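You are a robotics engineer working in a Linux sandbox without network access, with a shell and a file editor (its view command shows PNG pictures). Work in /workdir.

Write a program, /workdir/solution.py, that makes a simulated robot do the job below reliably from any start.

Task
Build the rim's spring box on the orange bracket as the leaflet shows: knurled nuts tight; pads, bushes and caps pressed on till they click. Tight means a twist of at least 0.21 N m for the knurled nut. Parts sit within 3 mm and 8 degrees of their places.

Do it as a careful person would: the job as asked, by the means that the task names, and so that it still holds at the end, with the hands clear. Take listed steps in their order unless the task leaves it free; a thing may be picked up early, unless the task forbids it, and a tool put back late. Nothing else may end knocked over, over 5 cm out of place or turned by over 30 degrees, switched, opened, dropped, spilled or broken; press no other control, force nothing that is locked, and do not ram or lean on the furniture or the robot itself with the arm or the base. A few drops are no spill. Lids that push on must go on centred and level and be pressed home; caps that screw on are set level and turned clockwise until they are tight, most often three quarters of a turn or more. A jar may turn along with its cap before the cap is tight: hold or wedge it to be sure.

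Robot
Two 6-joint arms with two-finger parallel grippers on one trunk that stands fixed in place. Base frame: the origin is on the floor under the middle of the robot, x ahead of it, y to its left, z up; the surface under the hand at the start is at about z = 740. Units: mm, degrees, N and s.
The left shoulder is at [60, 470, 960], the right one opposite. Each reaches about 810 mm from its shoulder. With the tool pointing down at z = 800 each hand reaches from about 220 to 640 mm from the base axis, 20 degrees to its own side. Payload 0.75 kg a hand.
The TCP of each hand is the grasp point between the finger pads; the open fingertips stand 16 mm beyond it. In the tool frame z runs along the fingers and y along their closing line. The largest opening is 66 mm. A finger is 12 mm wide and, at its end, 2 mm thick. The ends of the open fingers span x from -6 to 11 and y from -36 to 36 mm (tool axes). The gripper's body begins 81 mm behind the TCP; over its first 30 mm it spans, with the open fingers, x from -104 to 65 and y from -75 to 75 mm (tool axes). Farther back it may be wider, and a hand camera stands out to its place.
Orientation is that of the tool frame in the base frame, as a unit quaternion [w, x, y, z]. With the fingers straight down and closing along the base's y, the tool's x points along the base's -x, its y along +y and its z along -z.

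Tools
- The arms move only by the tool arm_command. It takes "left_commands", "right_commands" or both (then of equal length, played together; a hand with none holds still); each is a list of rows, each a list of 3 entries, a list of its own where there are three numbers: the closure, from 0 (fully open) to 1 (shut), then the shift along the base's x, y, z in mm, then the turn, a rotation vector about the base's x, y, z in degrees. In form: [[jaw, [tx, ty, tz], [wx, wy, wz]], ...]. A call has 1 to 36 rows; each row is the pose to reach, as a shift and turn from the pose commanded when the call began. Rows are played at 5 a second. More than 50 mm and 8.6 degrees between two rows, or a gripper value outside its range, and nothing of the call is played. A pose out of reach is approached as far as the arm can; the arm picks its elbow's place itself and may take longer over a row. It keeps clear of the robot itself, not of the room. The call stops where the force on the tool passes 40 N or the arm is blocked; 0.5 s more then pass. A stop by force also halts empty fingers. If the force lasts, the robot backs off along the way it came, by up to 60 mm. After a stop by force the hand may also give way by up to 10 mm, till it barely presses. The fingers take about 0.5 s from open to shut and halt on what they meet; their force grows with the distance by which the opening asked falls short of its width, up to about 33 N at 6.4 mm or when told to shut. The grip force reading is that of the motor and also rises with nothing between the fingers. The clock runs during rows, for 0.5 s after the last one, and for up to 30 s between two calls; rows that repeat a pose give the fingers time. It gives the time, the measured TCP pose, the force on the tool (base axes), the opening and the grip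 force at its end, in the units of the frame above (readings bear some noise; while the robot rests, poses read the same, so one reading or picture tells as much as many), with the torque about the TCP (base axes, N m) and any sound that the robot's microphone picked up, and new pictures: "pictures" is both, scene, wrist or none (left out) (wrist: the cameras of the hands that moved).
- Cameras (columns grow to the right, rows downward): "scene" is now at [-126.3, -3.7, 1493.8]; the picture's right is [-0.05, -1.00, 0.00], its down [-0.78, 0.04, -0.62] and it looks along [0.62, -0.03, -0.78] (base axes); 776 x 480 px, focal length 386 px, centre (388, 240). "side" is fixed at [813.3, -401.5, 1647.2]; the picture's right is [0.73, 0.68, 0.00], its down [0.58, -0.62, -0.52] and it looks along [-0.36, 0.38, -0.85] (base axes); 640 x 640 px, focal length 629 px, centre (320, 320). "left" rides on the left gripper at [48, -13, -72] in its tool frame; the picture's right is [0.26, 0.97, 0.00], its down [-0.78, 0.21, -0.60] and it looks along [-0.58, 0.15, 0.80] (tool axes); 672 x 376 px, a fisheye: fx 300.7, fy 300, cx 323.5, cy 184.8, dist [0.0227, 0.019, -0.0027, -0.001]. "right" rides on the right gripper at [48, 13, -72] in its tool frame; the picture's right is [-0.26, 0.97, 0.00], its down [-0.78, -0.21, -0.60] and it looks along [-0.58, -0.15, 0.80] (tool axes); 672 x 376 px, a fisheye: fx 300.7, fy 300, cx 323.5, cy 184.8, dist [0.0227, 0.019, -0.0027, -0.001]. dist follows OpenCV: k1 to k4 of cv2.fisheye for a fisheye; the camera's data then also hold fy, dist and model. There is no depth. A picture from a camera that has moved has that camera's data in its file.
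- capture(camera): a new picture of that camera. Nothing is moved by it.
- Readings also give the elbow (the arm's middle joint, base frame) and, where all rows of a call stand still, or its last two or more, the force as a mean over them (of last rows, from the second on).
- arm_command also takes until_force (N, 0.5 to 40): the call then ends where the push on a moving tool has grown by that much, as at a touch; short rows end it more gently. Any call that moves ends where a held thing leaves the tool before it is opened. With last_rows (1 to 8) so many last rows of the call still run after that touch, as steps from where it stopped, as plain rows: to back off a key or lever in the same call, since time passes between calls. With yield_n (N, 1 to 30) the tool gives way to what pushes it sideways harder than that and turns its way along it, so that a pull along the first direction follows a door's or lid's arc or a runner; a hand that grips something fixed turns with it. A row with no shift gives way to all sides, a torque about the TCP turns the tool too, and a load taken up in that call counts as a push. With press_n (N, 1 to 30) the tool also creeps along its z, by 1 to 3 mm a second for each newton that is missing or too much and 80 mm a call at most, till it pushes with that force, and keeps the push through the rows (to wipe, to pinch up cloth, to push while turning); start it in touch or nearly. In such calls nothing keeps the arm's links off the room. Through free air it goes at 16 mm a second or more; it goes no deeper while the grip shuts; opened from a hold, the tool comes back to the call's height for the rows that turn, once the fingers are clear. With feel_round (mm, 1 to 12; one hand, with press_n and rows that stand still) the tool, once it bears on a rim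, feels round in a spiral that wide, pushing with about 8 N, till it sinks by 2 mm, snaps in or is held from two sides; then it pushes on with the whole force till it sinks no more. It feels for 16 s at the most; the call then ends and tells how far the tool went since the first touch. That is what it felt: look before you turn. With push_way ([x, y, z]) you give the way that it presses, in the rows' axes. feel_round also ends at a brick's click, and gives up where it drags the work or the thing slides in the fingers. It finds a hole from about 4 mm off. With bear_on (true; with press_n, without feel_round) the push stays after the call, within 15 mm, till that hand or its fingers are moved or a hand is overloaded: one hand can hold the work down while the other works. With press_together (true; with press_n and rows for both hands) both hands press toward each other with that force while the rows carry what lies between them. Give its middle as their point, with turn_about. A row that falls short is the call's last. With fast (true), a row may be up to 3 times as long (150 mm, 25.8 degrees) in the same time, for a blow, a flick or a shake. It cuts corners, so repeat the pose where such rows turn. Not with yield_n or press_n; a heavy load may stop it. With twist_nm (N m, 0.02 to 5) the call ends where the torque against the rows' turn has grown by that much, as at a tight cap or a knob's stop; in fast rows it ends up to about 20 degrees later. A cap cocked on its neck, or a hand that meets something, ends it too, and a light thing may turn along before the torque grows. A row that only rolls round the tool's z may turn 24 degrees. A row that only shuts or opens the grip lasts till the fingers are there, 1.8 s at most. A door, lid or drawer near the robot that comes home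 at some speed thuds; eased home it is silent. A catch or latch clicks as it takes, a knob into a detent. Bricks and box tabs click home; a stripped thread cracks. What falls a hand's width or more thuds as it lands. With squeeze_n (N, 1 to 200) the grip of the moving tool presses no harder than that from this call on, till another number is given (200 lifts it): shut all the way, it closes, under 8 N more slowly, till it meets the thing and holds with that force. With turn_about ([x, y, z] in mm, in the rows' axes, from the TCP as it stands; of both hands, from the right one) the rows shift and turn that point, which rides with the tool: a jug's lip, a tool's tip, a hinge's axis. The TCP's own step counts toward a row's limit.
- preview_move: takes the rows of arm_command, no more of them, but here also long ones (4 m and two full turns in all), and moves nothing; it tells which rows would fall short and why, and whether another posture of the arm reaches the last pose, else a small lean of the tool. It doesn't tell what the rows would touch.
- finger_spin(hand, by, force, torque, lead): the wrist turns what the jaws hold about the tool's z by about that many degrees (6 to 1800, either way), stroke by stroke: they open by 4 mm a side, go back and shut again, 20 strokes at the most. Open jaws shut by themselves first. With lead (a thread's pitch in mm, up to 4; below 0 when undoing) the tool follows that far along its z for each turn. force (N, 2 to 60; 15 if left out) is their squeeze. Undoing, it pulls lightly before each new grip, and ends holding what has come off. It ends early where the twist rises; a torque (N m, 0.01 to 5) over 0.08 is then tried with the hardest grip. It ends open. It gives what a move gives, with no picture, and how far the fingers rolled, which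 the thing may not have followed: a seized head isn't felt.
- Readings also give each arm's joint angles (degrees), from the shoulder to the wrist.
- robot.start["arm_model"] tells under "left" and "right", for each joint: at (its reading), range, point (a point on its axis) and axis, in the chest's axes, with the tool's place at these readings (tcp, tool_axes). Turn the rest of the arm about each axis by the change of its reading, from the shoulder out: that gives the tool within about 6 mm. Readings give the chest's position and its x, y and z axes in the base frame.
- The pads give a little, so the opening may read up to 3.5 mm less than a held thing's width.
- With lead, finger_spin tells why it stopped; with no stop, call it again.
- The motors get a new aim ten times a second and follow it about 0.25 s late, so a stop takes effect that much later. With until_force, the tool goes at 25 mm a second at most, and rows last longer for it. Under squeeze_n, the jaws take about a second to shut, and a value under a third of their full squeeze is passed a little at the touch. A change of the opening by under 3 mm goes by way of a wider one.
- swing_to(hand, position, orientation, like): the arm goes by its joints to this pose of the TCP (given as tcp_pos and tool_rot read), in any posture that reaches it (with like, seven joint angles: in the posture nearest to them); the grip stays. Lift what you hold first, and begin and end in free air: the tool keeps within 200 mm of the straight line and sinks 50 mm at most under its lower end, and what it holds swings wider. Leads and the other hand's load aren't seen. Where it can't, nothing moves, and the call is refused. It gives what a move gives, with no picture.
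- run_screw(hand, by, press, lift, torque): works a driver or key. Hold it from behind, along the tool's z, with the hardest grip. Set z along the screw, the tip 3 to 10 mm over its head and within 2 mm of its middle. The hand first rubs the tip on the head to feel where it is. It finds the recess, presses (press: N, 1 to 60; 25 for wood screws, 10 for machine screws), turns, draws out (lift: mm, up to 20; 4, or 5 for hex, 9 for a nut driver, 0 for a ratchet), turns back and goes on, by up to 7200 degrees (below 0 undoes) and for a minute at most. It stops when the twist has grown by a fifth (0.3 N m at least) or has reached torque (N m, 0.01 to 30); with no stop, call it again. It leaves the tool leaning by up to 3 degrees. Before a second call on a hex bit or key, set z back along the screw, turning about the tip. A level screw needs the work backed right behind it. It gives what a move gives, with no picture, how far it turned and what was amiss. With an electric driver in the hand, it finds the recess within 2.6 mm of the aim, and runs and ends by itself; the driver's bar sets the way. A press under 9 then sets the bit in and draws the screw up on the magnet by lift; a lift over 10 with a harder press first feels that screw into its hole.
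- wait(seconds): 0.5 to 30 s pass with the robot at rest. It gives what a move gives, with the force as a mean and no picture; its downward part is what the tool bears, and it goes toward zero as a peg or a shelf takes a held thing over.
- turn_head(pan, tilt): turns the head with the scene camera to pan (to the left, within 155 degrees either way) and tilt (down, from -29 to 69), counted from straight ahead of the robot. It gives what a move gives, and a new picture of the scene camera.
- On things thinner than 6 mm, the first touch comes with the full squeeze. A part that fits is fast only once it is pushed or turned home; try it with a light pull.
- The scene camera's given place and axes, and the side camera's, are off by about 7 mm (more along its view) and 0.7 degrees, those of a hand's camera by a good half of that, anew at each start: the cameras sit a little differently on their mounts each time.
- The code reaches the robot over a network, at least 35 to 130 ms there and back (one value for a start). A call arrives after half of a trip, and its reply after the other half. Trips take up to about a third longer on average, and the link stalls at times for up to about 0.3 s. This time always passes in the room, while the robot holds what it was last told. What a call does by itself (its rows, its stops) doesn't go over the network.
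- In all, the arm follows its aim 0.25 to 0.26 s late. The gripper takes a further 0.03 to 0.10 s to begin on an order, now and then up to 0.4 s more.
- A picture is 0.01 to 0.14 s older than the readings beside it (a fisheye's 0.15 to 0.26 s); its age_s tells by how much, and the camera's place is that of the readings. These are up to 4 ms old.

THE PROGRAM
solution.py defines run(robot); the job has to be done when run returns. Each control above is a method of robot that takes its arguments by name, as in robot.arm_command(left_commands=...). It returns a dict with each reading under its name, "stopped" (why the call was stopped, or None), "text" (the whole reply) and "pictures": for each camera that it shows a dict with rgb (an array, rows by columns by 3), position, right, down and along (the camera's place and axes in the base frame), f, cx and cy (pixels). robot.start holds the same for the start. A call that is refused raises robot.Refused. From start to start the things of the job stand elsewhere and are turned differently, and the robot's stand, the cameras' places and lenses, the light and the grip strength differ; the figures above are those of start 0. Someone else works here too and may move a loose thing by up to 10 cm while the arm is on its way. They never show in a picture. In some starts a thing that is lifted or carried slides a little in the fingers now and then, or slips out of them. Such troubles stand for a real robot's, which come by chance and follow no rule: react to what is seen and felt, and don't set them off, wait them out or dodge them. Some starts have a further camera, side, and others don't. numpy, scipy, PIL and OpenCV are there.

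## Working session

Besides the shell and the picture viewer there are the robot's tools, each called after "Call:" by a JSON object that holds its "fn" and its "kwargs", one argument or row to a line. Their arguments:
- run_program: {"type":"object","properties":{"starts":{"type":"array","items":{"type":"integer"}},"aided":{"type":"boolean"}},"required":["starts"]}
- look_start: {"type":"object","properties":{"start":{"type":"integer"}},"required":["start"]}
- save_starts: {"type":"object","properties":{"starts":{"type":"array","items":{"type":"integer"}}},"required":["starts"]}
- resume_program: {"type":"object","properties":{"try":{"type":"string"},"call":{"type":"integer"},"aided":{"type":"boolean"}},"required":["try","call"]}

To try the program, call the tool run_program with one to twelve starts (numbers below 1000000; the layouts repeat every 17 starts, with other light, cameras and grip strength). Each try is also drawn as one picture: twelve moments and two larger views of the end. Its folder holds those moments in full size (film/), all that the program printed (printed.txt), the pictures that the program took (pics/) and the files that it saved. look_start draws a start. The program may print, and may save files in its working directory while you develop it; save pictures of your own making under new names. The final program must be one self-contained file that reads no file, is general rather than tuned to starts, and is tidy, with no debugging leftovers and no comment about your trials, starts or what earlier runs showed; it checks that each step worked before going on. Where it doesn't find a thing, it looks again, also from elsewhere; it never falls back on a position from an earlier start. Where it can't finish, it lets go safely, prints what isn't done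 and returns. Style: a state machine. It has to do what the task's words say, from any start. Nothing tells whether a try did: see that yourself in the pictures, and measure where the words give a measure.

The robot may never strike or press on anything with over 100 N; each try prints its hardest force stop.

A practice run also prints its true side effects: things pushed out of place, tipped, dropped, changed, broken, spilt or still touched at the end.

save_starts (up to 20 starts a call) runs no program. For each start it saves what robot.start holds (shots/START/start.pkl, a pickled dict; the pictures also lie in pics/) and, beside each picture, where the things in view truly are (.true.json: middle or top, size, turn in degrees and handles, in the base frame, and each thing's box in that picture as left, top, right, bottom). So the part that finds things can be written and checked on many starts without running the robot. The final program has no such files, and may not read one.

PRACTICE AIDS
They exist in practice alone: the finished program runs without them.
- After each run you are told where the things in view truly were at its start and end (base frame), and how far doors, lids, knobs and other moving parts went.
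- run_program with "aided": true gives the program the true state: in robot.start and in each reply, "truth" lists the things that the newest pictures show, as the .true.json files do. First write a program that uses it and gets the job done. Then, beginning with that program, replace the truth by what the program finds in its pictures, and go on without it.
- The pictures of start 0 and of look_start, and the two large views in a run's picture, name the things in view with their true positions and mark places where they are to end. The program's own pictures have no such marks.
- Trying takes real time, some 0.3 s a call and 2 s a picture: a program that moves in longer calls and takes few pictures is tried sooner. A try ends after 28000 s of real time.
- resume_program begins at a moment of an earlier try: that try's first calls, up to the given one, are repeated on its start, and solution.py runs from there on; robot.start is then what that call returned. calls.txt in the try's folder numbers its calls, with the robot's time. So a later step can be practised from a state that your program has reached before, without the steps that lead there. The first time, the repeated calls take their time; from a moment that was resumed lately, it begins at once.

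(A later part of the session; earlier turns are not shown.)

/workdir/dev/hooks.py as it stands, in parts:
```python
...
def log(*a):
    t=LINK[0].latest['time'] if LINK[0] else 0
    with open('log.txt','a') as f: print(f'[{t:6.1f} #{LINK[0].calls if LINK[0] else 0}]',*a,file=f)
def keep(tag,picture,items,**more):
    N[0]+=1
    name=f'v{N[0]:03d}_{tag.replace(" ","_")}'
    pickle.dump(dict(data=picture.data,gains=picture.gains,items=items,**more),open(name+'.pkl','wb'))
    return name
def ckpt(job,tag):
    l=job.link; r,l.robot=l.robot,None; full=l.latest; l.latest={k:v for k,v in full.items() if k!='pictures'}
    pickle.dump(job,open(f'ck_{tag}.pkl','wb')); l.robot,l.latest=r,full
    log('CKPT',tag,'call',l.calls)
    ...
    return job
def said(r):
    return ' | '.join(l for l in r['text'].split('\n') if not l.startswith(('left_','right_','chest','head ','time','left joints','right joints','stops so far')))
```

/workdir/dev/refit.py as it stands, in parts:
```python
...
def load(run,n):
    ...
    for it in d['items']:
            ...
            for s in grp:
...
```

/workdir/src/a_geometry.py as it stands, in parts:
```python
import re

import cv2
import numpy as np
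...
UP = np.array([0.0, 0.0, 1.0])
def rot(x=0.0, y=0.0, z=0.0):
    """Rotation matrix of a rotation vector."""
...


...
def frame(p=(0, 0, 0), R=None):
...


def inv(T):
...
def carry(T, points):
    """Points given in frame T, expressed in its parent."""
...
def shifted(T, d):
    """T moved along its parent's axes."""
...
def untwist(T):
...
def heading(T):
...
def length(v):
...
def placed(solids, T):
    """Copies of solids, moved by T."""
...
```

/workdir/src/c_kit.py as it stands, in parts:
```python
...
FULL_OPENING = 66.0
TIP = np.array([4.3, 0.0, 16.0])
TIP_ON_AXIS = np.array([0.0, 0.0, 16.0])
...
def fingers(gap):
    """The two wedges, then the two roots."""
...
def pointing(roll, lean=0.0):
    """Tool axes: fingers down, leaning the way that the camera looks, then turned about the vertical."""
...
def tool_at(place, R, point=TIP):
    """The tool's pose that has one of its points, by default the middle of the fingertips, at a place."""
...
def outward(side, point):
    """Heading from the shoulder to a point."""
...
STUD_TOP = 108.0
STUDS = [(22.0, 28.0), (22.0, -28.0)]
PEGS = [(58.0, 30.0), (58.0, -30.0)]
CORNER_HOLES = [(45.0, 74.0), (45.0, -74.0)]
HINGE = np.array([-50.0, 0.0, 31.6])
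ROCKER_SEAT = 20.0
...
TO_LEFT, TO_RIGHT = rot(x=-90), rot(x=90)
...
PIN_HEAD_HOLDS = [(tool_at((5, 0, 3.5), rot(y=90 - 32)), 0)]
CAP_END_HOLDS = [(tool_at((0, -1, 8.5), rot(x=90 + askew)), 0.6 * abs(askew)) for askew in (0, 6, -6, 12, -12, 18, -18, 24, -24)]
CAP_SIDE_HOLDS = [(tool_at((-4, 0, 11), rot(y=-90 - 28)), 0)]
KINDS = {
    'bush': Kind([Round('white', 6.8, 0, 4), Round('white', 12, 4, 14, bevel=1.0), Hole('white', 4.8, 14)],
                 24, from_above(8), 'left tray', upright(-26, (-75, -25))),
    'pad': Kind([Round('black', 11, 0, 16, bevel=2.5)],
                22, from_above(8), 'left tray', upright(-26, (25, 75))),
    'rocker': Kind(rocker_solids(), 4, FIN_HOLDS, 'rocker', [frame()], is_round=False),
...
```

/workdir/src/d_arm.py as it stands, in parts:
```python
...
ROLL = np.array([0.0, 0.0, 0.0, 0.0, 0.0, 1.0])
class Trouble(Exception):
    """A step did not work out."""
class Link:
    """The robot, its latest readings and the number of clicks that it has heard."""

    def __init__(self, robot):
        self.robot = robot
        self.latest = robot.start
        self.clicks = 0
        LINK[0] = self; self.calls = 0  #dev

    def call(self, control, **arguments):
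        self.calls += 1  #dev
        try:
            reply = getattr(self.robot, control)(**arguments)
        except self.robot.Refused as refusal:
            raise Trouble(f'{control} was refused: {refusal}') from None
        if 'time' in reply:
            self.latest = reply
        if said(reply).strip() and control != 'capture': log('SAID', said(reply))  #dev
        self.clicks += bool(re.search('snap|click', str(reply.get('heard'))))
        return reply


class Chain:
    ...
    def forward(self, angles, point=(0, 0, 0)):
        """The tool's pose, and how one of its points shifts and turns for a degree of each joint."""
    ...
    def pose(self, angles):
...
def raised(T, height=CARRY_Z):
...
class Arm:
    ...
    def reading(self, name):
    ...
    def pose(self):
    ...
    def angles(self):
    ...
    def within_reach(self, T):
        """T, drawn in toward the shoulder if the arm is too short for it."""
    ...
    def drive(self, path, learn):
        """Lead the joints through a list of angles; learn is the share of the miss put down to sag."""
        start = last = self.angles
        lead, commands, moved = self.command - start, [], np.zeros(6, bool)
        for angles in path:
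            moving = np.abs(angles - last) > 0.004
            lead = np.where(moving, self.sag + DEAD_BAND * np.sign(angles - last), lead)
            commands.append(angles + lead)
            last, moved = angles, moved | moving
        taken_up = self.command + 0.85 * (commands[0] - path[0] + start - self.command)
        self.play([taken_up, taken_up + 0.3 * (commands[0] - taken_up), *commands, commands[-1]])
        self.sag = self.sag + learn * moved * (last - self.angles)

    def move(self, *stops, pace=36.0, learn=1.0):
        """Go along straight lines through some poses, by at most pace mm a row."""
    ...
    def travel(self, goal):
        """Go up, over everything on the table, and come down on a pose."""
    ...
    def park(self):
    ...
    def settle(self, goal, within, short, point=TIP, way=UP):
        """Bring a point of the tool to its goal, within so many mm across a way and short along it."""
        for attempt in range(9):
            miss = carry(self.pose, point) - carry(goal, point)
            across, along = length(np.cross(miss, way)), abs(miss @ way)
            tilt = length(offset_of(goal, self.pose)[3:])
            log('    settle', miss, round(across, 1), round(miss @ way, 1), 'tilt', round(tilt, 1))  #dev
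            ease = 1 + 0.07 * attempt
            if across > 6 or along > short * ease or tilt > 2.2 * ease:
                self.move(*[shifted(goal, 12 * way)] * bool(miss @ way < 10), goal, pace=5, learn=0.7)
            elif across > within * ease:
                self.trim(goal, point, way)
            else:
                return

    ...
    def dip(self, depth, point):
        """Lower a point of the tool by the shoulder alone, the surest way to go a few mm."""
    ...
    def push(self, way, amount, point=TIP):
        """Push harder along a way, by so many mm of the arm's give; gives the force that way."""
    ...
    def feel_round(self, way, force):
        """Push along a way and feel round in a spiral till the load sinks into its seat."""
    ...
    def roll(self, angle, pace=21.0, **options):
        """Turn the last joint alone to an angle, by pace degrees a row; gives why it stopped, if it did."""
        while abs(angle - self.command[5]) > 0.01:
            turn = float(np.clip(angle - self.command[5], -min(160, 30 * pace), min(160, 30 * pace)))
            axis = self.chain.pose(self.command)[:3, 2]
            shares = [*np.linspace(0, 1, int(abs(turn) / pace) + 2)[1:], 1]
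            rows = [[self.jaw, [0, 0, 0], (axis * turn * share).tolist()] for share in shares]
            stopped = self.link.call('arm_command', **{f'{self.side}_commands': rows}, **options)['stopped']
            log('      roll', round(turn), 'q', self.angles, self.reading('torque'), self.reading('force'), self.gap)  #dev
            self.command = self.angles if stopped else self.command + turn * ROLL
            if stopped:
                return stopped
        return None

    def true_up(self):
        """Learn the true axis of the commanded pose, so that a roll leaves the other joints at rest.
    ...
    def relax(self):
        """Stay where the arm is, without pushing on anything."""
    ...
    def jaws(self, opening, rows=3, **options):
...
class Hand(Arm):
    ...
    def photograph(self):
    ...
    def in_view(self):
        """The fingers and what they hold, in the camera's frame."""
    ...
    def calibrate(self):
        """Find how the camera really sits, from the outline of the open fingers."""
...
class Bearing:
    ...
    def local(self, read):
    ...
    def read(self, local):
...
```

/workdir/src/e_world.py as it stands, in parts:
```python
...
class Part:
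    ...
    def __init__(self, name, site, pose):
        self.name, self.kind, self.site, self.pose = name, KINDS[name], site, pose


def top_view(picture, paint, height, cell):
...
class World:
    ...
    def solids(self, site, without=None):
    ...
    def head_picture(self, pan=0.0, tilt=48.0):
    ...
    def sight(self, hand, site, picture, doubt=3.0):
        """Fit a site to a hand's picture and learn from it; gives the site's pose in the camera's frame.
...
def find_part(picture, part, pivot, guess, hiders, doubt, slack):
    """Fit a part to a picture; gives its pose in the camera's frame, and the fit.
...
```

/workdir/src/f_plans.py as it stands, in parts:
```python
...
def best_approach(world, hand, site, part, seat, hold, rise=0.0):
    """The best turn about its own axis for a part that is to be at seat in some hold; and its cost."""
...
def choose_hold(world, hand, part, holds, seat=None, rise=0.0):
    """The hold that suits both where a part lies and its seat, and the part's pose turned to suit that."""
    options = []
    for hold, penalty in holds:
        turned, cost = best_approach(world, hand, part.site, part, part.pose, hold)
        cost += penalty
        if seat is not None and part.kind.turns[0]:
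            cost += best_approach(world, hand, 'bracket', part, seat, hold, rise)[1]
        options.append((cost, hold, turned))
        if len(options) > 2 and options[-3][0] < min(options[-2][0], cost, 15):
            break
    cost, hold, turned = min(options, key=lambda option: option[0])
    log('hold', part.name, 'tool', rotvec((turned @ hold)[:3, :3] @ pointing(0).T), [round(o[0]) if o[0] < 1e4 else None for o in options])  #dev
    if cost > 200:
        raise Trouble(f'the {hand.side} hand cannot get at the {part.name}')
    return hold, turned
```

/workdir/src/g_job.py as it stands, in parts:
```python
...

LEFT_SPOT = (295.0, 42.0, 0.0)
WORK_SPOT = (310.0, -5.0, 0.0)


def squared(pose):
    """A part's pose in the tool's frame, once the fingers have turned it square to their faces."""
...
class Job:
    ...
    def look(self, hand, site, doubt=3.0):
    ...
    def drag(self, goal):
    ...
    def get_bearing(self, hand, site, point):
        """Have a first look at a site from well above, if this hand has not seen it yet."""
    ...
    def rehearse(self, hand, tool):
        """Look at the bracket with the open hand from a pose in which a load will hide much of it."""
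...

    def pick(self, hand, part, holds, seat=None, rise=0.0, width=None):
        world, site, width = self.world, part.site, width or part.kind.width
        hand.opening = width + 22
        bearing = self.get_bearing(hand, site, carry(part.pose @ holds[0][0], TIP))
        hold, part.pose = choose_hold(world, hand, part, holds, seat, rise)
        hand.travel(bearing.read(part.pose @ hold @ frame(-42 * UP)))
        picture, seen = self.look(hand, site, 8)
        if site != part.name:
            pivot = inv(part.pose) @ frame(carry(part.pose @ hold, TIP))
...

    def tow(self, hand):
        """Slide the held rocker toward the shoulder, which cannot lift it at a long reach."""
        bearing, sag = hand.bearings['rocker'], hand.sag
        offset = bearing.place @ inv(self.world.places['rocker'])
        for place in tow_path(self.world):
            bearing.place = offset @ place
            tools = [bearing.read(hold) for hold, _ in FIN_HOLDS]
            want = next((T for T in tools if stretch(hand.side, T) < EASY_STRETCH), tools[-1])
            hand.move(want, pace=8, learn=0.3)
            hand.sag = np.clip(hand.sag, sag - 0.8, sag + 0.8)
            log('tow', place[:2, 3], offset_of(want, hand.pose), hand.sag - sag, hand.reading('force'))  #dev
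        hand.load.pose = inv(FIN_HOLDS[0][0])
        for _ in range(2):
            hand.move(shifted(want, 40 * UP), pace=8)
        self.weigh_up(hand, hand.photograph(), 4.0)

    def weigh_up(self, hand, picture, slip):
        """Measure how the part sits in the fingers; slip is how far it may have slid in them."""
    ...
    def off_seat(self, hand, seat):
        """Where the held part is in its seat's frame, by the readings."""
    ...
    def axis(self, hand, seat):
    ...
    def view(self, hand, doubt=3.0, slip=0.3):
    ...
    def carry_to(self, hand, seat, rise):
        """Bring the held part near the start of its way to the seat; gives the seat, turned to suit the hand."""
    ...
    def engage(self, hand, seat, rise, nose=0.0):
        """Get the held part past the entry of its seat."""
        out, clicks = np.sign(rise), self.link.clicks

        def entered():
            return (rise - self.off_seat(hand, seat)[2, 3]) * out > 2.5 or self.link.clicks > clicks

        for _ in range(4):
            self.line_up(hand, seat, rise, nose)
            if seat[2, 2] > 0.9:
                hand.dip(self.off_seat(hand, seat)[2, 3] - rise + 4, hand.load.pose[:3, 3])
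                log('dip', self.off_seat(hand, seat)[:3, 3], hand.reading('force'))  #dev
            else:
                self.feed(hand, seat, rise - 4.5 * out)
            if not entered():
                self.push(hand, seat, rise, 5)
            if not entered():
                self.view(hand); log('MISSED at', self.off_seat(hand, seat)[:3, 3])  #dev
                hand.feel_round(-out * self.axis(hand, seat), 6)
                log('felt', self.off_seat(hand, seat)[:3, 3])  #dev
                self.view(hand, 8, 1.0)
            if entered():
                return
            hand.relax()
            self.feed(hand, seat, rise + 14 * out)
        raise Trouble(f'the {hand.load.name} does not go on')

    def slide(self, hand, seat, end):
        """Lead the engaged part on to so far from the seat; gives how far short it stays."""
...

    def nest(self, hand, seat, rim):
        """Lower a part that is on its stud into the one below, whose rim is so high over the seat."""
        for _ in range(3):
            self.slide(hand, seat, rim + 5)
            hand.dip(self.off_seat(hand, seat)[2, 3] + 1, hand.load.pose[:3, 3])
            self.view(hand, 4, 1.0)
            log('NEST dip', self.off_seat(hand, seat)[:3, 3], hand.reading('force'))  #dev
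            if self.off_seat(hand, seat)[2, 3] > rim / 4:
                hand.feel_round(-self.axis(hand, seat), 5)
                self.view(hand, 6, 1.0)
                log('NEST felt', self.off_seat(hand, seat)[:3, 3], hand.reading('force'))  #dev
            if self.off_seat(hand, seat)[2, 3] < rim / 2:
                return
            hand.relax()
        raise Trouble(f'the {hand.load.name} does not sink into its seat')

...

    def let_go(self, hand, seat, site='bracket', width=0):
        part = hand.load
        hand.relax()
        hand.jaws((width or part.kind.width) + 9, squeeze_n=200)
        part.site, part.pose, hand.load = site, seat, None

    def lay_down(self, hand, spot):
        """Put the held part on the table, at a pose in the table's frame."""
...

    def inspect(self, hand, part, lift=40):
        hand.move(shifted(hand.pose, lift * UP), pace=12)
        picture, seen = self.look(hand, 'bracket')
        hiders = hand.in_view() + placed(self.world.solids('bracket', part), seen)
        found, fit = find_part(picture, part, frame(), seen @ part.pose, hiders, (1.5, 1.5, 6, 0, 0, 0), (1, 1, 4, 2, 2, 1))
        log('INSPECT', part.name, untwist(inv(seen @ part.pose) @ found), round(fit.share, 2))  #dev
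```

```bash
cd /workdir; cp -r src src_041; python3 - <<'E'
s=open('src/d_arm.py').read()
s=s.replace("axis = self.chain.pose(self.command)[:3, 2]","axis = self.chain.forward(self.command)[1][3:] @ ROLL")
s=s.replace('''            ease = 1 + 0.07 * attempt
''','''            ease = 1 + 0.07 * attempt
            if miss @ way > short + 2 and self.reading('force') @ way > 11:
                raise Trouble(f'the {self.side} hand has come down on something')
''')
s=s.replace('''        start = last = self.angles
        lead, commands''','''        start = last = self.angles
        lead, commands''')
open('src/d_arm.py','w').write(s)

s=open('src/e_world.py').read()
s=s.replace('''        self.name, self.kind, self.site, self.pose = name, KINDS[name], site, pose
''','''        self.name, self.kind, self.site, self.pose = name, KINDS[name], site, pose
        self.fitted = False
''')
open('src/e_world.py','w').write(s)

s=open('src/g_job.py').read()
a=s.index("    def pick(self"); b=s.index("    def tow(self")
s=s[:a]+'''    def locate(self, hand, part, hold, first):
        """Look at a part from the hand that is about to take it, and correct its place."""
        picture, seen = self.look(hand, part.site, 8 if first else 3)
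        if part.site == part.name:
            return
        pivot = inv(part.pose) @ frame(carry(part.pose @ hold, TIP))
        hiders = hand.in_view() + placed(self.world.solids(part.site, part), seen)
        turn = 2.0 if abs(part.pose[2, 2]) < 0.5 else 0.0
        doubt, slack = (6, 6, 0, 0, 0, 0), (4, 4, 0.3, turn / 2, turn / 2, turn)
        if part.site == 'table':
            slack = (20, 20, 2, turn / 4, turn / 4, 4 * turn)
            doubt = (27, 27, 0, 0, 0, 3 * turn) if first else doubt
        found, fit = find_part(picture, part, pivot, seen @ part.pose, hiders, doubt, slack)
        if fit.share < 0.4:
            raise Missing(f'the {part.name} is not where it was')
        part.pose = inv(seen) @ found

    def pick(self, hand, part, hold, width=None):
        """Take a part in a hold, and measure how it sits in the fingers."""
        world, site, width = self.world, part.site, width or part.kind.width
        hand.opening = width + 22
        bearing = self.get_bearing(hand, site, carry(part.pose @ hold, TIP))
        hand.travel(bearing.read(part.pose @ hold @ frame(-42 * UP)))
        self.locate(hand, part, hold, True)
        hand.move(bearing.read(part.pose @ hold @ frame(-24 * UP)), pace=6)
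        self.locate(hand, part, hold, False)
        hand.move(bearing.read(part.pose @ hold), pace=6, learn=0.7)
        hand.settle(bearing.read(part.pose @ hold), 1.2, 1.4)
        hand.jaws(0, rows=5, squeeze_n=30)
        log('gap', hand.gap, hand.reading('gripper_force'))  #dev
        if not -4 < hand.gap - width < 3 or hand.gap < 2:
            raise Missing(f'the {part.name} was missed')
        lying, part.site, hand.load = part.pose, hand.side, part

        def take_over(tool):
            off = carry(inv(tool) @ lying @ hold, TIP) - TIP
            part.pose = frame(off * [1, 0, 1]) @ squared(inv(hold))
            log('  off', off)  #dev

        take_over(bearing.local(hand.pose))
        if site != part.name:
            picture = hand.photograph()
            if (site, part.name) != ('rack', 'pin') and world.sight(hand, site, picture) is not None:
                take_over(bearing.local(hand.pose))
            self.weigh_up(hand, picture, 0.5)

'''+s[b:]
a=s.index("    def inspect(self")
s=s[:a]+'''    def inspect(self, hand, part):
        """Look at a part that has been let go; gives how far along its axis it is from its pose, if it is seen."""
        hand.move(shifted(hand.pose, 40 * UP), pace=12)
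        picture, seen = self.look(hand, 'bracket')
        hiders = hand.in_view() + placed(self.world.solids('bracket', part), seen)
        found, fit = find_part(picture, part, frame(), seen @ part.pose, hiders, (1.5, 1.5, 6, 0, 0, 0), (1, 1, 4, 2, 2, 1))
        log('INSPECT', part.name, untwist(inv(seen @ part.pose) @ found), round(fit.share, 2))  #dev
        return (inv(seen @ part.pose) @ found)[2, 3] if fit.share > 0.3 else None
'''
s=s.replace('''LEFT_SPOT = (295.0, 42.0, 0.0)
WORK_SPOT = (310.0, -5.0, 0.0)


''','''
class Missing(Trouble):
    """A part is not where it was thought to be."""


''')
a=s.index("    def nest(self"); b=s.index("    def let_go(self")
s=s[:a]+s[b:]
open('src/g_job.py','w').write(s)
E
cat > src/h_steps.py <<'E'
from g_job import *  #dev

# ----------------------------------------------------------------------------
# The leaflet's steps
# ----------------------------------------------------------------------------

LEFT_SPOT = (295.0, 42.0, 0.0)
WORK_SPOT = (310.0, -5.0, 0.0)
PIN_SEAT = frame((HINGE[0], -64.5, 31.3), TO_LEFT)
TIGHT_NM = 0.33


class Step:
    """A part that is let down over a stud.

    seat is its place on the bracket, and rise how far along its axis from there it stands at the
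    entry; nose is how far from its origin it enters. The bracket is to stand at spot. Where the
    part hides the bracket, the open hand first has a look from the rehearsal pose.
    """

    spot, nose, rehearsal, width, leeway = WORK_SPOT, 0.0, None, None, 3.5

    def __init__(self, name, side, seat, rise=None):
        self.name, self.side, self.seat = name, side, seat
        self.entry = seat
        self.rise = STUD_TOP - seat[2, 3] if rise is None else rise
        self.holds = KINDS[name].holds

    def lift(self, job, hand):
        hand.move(shifted(hand.pose, 30 * UP), pace=6)

    def prepare(self, job, hand):
        """What has to be done before the part is fetched."""
        if self.rehearsal is not None:
            job.rehearse(hand, self.rehearsal)

    def fix(self, job, hand, seat):
        """Bring the part, which has entered, home, and let go of it."""
        job.slide(hand, seat, -2)
        job.let_go(hand, seat)


class RockerStep(Step):
    def lift(self, job, hand):
        job.tow(hand)


class WasherStep(Step):
    def fix(self, job, hand, seat):
        job.slide(hand, seat, 4)
        job.let_go(hand, seat)


class SnapStep(Step):
    """A part that is pressed on till it clicks."""

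    def __init__(self, name, side, seat, rise, spot):
        super().__init__(name, side, seat, rise)
        self.spot = spot

    def fix(self, job, hand, seat):
        if not job.link.clicked:
            job.slide(hand, seat, -2)
        for _ in range(9):
            if job.link.clicked or job.push(hand, seat, self.rise, 5) > 30:
                break
        if not job.link.clicked:
            raise Trouble(f'the {self.name} does not click')
        job.let_go(hand, seat)


class SpringStep(Step):
    def fix(self, job, hand, seat):
        """Lower the spring into its cup; where it stands on the cup's rim, feel round for the way in."""
        rim = 5.5
        for _ in range(3):
            job.slide(hand, seat, rim + 5)
            hand.dip(job.off_seat(hand, seat)[2, 3] + 1, hand.load.pose[:3, 3])
            job.view(hand, 4, 1.0)
            log('NEST dip', job.off_seat(hand, seat)[:3, 3], hand.reading('force'))  #dev
            if job.off_seat(hand, seat)[2, 3] > rim / 4:
                hand.feel_round(-job.axis(hand, seat), 5)
                job.view(hand, 6, 1.0)
                log('NEST felt', job.off_seat(hand, seat)[:3, 3], hand.reading('force'))  #dev
            if job.off_seat(hand, seat)[2, 3] < rim / 2:
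                return job.let_go(hand, seat)
            hand.relax()
        raise Trouble('the spring does not sink into its cup')


class KeeperStep(Step):
    leeway = 7.0

    def fix(self, job, hand, seat):
        """Set the keeper on the spring, then pinch both together, crosswise, so that it drops in."""
        job.slide(hand, seat, 4)
        job.let_go(hand, seat)
        bearing, hand.opening = job.world.bearing(hand, 'bracket'), 42
        for roll in (-90, 0):
            level = pointing(outward(hand.side, carry(bearing.place, seat[:3, 3])) - heading(bearing.place) + roll)
            tool = bearing.read(tool_at(seat[:3, 3] + 0.5 * UP, level))
            hand.move(shifted(tool, 12 * UP), tool, pace=6)
            hand.settle(tool, 1.5, 1.5)
            hand.jaws(0, rows=5, squeeze_n=30)
            log('pinch gap', hand.gap, bearing.local(hand.pose)[:3, 3])  #dev
            hand.jaws(42, squeeze_n=200)


class PinStep(Step):
    """The pin goes in by its shank as far as the fingers can follow, and the rest of the way by its head."""

    nose, rehearsal = 135.5, tool_at((-50, -135, 45), pointing(90, 10))

    def __init__(self):
        super().__init__('pin', 'right', PIN_SEAT, -52)
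        self.entry = frame((HINGE[0], -137.5, HINGE[2]), TO_LEFT)

    def fix(self, job, hand, seat):
        pin = hand.load
        job.slide(hand, seat, 0)
        job.view(hand, 4, 2)
        job.let_go(hand, seat @ frame(job.off_seat(hand, seat)[2, 3] * UP))
        hand.move(shifted(hand.pose, 40 * UP), pace=12)
        home = take_pin_by_head(job, pin)
        for stop in (-10, -1):
            job.slide(hand, home, stop)
            job.view(hand)
        log('pin at', untwist(job.off_seat(hand, home)))  #dev
        job.let_go(hand, home, width=18)


def take_pin_by_head(job, pin):
    """Gives the pin's seat, turned to suit that hold."""
    hand = job.hands['right']
    hold, pin.pose, _ = choose_hold(job.world, hand, pin, PIN_HEAD_HOLDS)
    home = frame(PIN_SEAT[:3, 3], pin.pose[:3, :3])
    job.pick(hand, pin, hold, width=18)
    return best_approach(job.world, hand, 'bracket', pin, PIN_SEAT, inv(pin.pose))[0]


class PinCapStep(Step):
    """The left hand presses the cap on while the right one backs the pin's head."""

    rehearsal, width = tool_at((-50, 90, 45), pointing(-90, 28)), 18

    def __init__(self):
        super().__init__('pin cap', 'left', frame((HINGE[0], 59.0, 31.0), TO_LEFT), 12)
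        self.holds = CAP_SIDE_HOLDS

    def prepare(self, job, hand):
        if job.hands['right'].load is None:
            self.home = take_pin_by_head(job, next(part for part in job.world.parts if part.name == 'pin'))
        super().prepare(job, hand)

    def fix(self, job, hand, seat):
        backing = job.hands['right']
        way = job.world.bearing(backing, 'bracket').place[:3, 1]
        for _ in range(12):
            force = 0 if job.link.clicked else job.push(hand, seat, self.rise, 3)
            if job.link.clicked or min(force, backing.push(way, 3)) > 25:
                break
        if not job.link.clicked:
            raise Trouble('the pin cap does not click')
        backing.relax()
        job.let_go(hand, seat)
        job.let_go(backing, self.home, width=18)
        backing.move(shifted(backing.pose, 40 * UP), pace=12)


class NutStep(Step):
    leeway = 5.0

    def prepare(self, job, hand):
        hand.move(hand.within_reach(raised(hand.pose)))
        hand.true_up()

    def grip(self, job, hand, angle, squeeze):
        """Roll the open hand to an angle, centre it on the stud and shut it on the nut."""
        job.look(hand, 'bracket', 8)
        hand.roll(angle)
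        bearing = job.world.bearing(hand, 'bracket')
        level = pointing(heading(bearing.local(hand.pose)) + 180)
        goal = bearing.read(tool_at(self.seat[:3, 3] + 4.5 * UP, level, TIP_ON_AXIS))
        hand.settle(goal, 1.1, 2.5, TIP_ON_AXIS)
        hand.jaws(0, rows=5, squeeze_n=squeeze)
        log('nut gap', hand.gap, carry(bearing.local(hand.pose), TIP_ON_AXIS))  #dev
        if hand.gap < 22:
            raise Missing('the nut is not on its stud')

    def tighten(self, job, hand):
        """Turn on by small steps till the twist is enough; gives whether it is."""
        self.grip(job, hand, -20, 200)
        torque = 0.0
        for _ in range(25):
            hand.roll(hand.command[5] + (2.5 if torque < 0.2 else 1.2))
            torque = -hand.pose[:3, 2] @ hand.reading('torque')
            log('TORQUE', round(torque, 2), round(hand.angles[5], 1))  #dev
            if torque >= TIGHT_NM:
                break
        hand.jaws(44)
        return torque >= TIGHT_NM

    def fix(self, job, hand, seat):
        """Start the nut on its thread, run it down stroke by stroke, and tighten it."""
        job.slide(hand, seat, 8)
        for _ in range(6):
            if job.push(hand, seat, self.rise, 4) > 6:
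                break
        hand.roll(150, 15, twist_nm=0.25)
        job.let_go(hand, seat @ frame(4 * UP), width=35)
        nut = next(part for part in job.world.parts if part.name == 'nut' and part.site == 'bracket' and not part.fitted)
        for _ in range(12):
            self.grip(job, hand, -150, 20)
            stopped = hand.roll(150, 15, twist_nm=0.25)
            hand.jaws(44, squeeze_n=200)
            nut.pose = seat @ frame(max(nut.pose[2, 3] - seat[2, 3] - 1, 0) * UP)
            if stopped and self.tighten(job, hand):
                nut.pose = seat
                return
            if stopped:
                self.prepare(job, hand)
        raise Trouble('the nut does not get tight')


def leaflet():
    def on(places, height):
        return [frame((x, y, height)) for x, y in places]

    return ([SnapStep('bush', 'left', seat, 4, LEFT_SPOT) for seat in on(CORNER_HOLES, 0)]
            + [SnapStep('pad', 'left', seat, 8, LEFT_SPOT) for seat in on(PEGS, 4)]
            + [RockerStep('rocker', 'left', frame(ROCKER_SEAT * UP)), PinStep(), PinCapStep()]
            + [Step('cup', 'left', seat) for seat in on(STUDS, 24.5)]
            + [SpringStep('spring', 'right', seat) for seat in on(STUDS, 28.5)]
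            + [KeeperStep('keeper', 'right', seat) for seat in on(STUDS, 68.5)]
            + [WasherStep('washer', 'right', seat) for seat in on(STUDS, 81.5)]
            + [NutStep('nut', 'right', seat) for seat in on(STUDS, 83.5)]
            + [SnapStep('thread cap', 'right', seat, 12, WORK_SPOT) for seat in on(STUDS, 96.0)])
E
cat > src/i_machine.py <<'E'
from h_steps import *  #dev
import traceback  #dev

# ----------------------------------------------------------------------------
# The state machine
# ----------------------------------------------------------------------------

State = Enum('State', 'START SURVEY NEXT BRING FETCH FIT FIX CHECK RECOVER SEARCH FINISH DONE')


class Assembly:
    """Works through the leaflet. Each state is a method that gives the next state."""

    def __init__(self, robot):
        self.job = Job(robot)
        self.world = self.job.world
        self.steps = leaflet()
        self.part = self.seat = self.trouble = self.spot = None
        self.setbacks = 0
        self.undone = []

    @property
    def step(self):
        return self.steps[0]

    @property
    def hand(self):
        return self.job.hands[self.step.side]

    def run(self, state=State.START):
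        while state is not State.DONE:
            log('====', state.name, self.steps[0].name if self.steps else '')  #dev
            try:
                state = getattr(self, state.name.lower())()
            except Trouble as trouble:
                log('TROUBLE', trouble)  #dev
                self.trouble = trouble
                self.setbacks += 1
                state = State.DONE if state is State.FINISH else State.FINISH if self.setbacks > 4 else State.RECOVER
        for step in self.steps:
            print(f'Not done: {step.name}')

    def start(self):
        for hand in self.job.hands.values():
            hand.park()
        for hand in self.job.hands.values():
            hand.calibrate()
        return State.SURVEY

    def survey(self):
        missing = self.job.survey()
        if missing:
            raise Trouble(f'the {missing[0]} is not to be seen')
        return State.NEXT

    def next(self):
        ckpt(self, len(leaflet()) - len(self.steps))  #dev
        if not self.steps:
            return State.FINISH
        if self.spot != self.step.spot:
            place = self.world.places['bracket']
            if length(place[:2, 3] - self.step.spot[:2]) > 12 or abs(heading(place)) > 5:
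                return State.BRING
            self.spot = self.step.spot
        self.part = next(part for part in self.world.parts if part.name == self.step.name and not part.fitted)
        return State.FETCH

    def bring(self):
        self.job.drag(self.step.spot)
        for hand in self.job.hands.values():
            hand.bearings.pop('bracket', None)
        return State.SURVEY

    def fetch(self):
        job, step, part, hand = self.job, self.step, self.part, self.hand
        if part.site == 'rack' and part.name == 'pin cap':
            other = job.hands['right']
            hand.park()
            hold, part.pose, _ = choose_hold(self.world, other, part, CAP_END_HOLDS)
            job.pick(other, part, hold)
            other.move(shifted(other.pose, 20 * UP), pace=6)
            job.lay_down(other, inv(self.world.places['table']) @ self.world.places['bracket'] @ frame((135, -10, 9), rot(z=30) @ TO_LEFT))
        for other in job.hands.values():
            if other is not hand and other.load is None and step.name != 'pin cap':
                other.park()
        step.prepare(job, hand)
        job.get_bearing(hand, part.site, carry(part.pose @ step.holds[0][0], TIP))
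        hold, part.pose, cost = choose_hold(self.world, hand, part, step.holds, step.entry, step.rise)
        if cost > 200:
            raise Trouble(f'the {hand.side} hand cannot get at the {part.name}')
        job.pick(hand, part, hold, step.width)
        step.lift(job, hand)
        return State.FIT

    def fit(self):
        job, step, hand = self.job, self.step, self.hand
        job.link.clicked = False
        self.seat = job.carry_to(hand, step.entry, step.rise)
        job.engage(hand, self.seat, step.rise, step.nose)
        return State.FIX

    def fix(self):
        self.step.fix(self.job, self.hand, self.seat)
        return State.CHECK

    def check(self):
        off = self.job.inspect(self.hand, self.part)
        if off is None or abs(off) > self.step.leeway:
            log('CHECK DOUBTS', self.part.name, off)  #dev
        self.part.fitted = True
        self.steps.pop(0)
        self.setbacks = 0
        return State.NEXT

    def recover(self):
        for hand in self.job.hands.values():  #dev
            keep('trouble_' + hand.side, hand.photograph(), [], read=hand.pose, gap=hand.gap)  #dev
        ckpt(self, f'trouble{self.job.link.calls}')  #dev
        return State.FINISH

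    def finish(self):
        for hand in self.job.hands.values():
            hand.relax()
            hand.jaws(min(hand.gap + 12, FULL_OPENING), squeeze_n=200)
            hand.move(shifted(hand.pose, 40 * UP), pace=12)
            if self.steps and hand is self.hand:  #dev
                hand.opening = 66; hand.move(hand.within_reach(shifted(hand.pose, 50 * UP)))  #dev
                keep('after_' + hand.side, hand.photograph(), [], read=hand.pose, gap=hand.gap)  #dev
            hand.park()
        keep('end', self.world.head_picture(), [])  #dev
        return State.DONE


def run(robot):
    try:  #dev
        Assembly(robot).run()
    except Exception:  #dev
        log(traceback.format_exc())  #dev
E
python3 - <<'E'
import re
s=open('/workdir/src/a_geometry.py').read()
s=s.replace("import re\n","import re\nfrom enum import Enum\n",1); open('/workdir/src/a_geometry.py','w').write(s)
s=open('/workdir/src/d_arm.py').read()
s=s.replace("the number of clicks that it has heard","whether it has heard a click").replace("self.clicks = 0","self.clicked = False").replace("self.clicks += bool(","self.clicked |= bool(")
open('/workdir/src/d_arm.py','w').write(s)
s=open('/workdir/src/g_job.py').read()
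s=s.replace("out, clicks = np.sign(rise), self.link.clicks","out = np.sign(rise)").replace("self.link.clicks > clicks","self.link.clicked")
open('/workdir/src/g_job.py','w').write(s)
s=open('/workdir/src/f_plans.py').read()
s=s.replace('''    if cost > 200:
        raise Trouble(f'the {hand.side} hand cannot get at the {part.name}')
    return hold, turned''','''    return hold, turned, cost''').replace("and the part's pose turned to suit that.","the part's pose turned to suit that, and the cost.")
open('/workdir/src/f_plans.py','w').write(s)
s=open('/workdir/src/h_steps.py').read()
s=s.replace("    home = frame(PIN_SEAT[:3, 3], pin.pose[:3, :3])\n","")
open('/workdir/src/h_steps.py','w').write(s)
s=open('/workdir/dev/hooks.py').read()
a=s.index("def ckpt"); b=s.index("def said")
s=s[:a]+'''def ckpt(m,tag):
    l=m.job.link; r,l.robot=l.robot,None; full=l.latest; l.latest={k:v for k,v in full.items() if k!='pictures'}
    pickle.dump(m,open(f'ck_{tag}.pkl','wb')); l.robot,l.latest=r,full
    log('CKPT',tag,'call',l.calls)
def restore(robot,run,tag):
    import glob
    m=pickle.load(open(glob.glob(f'/workdir/runs/{run}*/ck_{tag}.pkl')[0],'rb')); m.job.link.robot=robot; LINK[0]=m.job.link
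    import c_kit
    for p in m.world.parts: p.kind=c_kit.KINDS[p.name]
    return m
'''+s[b:]
open('/workdir/dev/hooks.py','w').write(s)
E
cat > dev/driver3.py <<'E'
import sys; sys.path.insert(0,'/workdir/src')
from i_machine import *
E
cp dev/driver3.py solution.py; python3 -c "
import sys; sys.path.insert(0,'src')
from i_machine import *
print(len(leaflet()))"; grep -n "clicks" src/*.py
```

```text
19
src/h_steps.py:55:    """A part that is pressed on till it clicks."""
```

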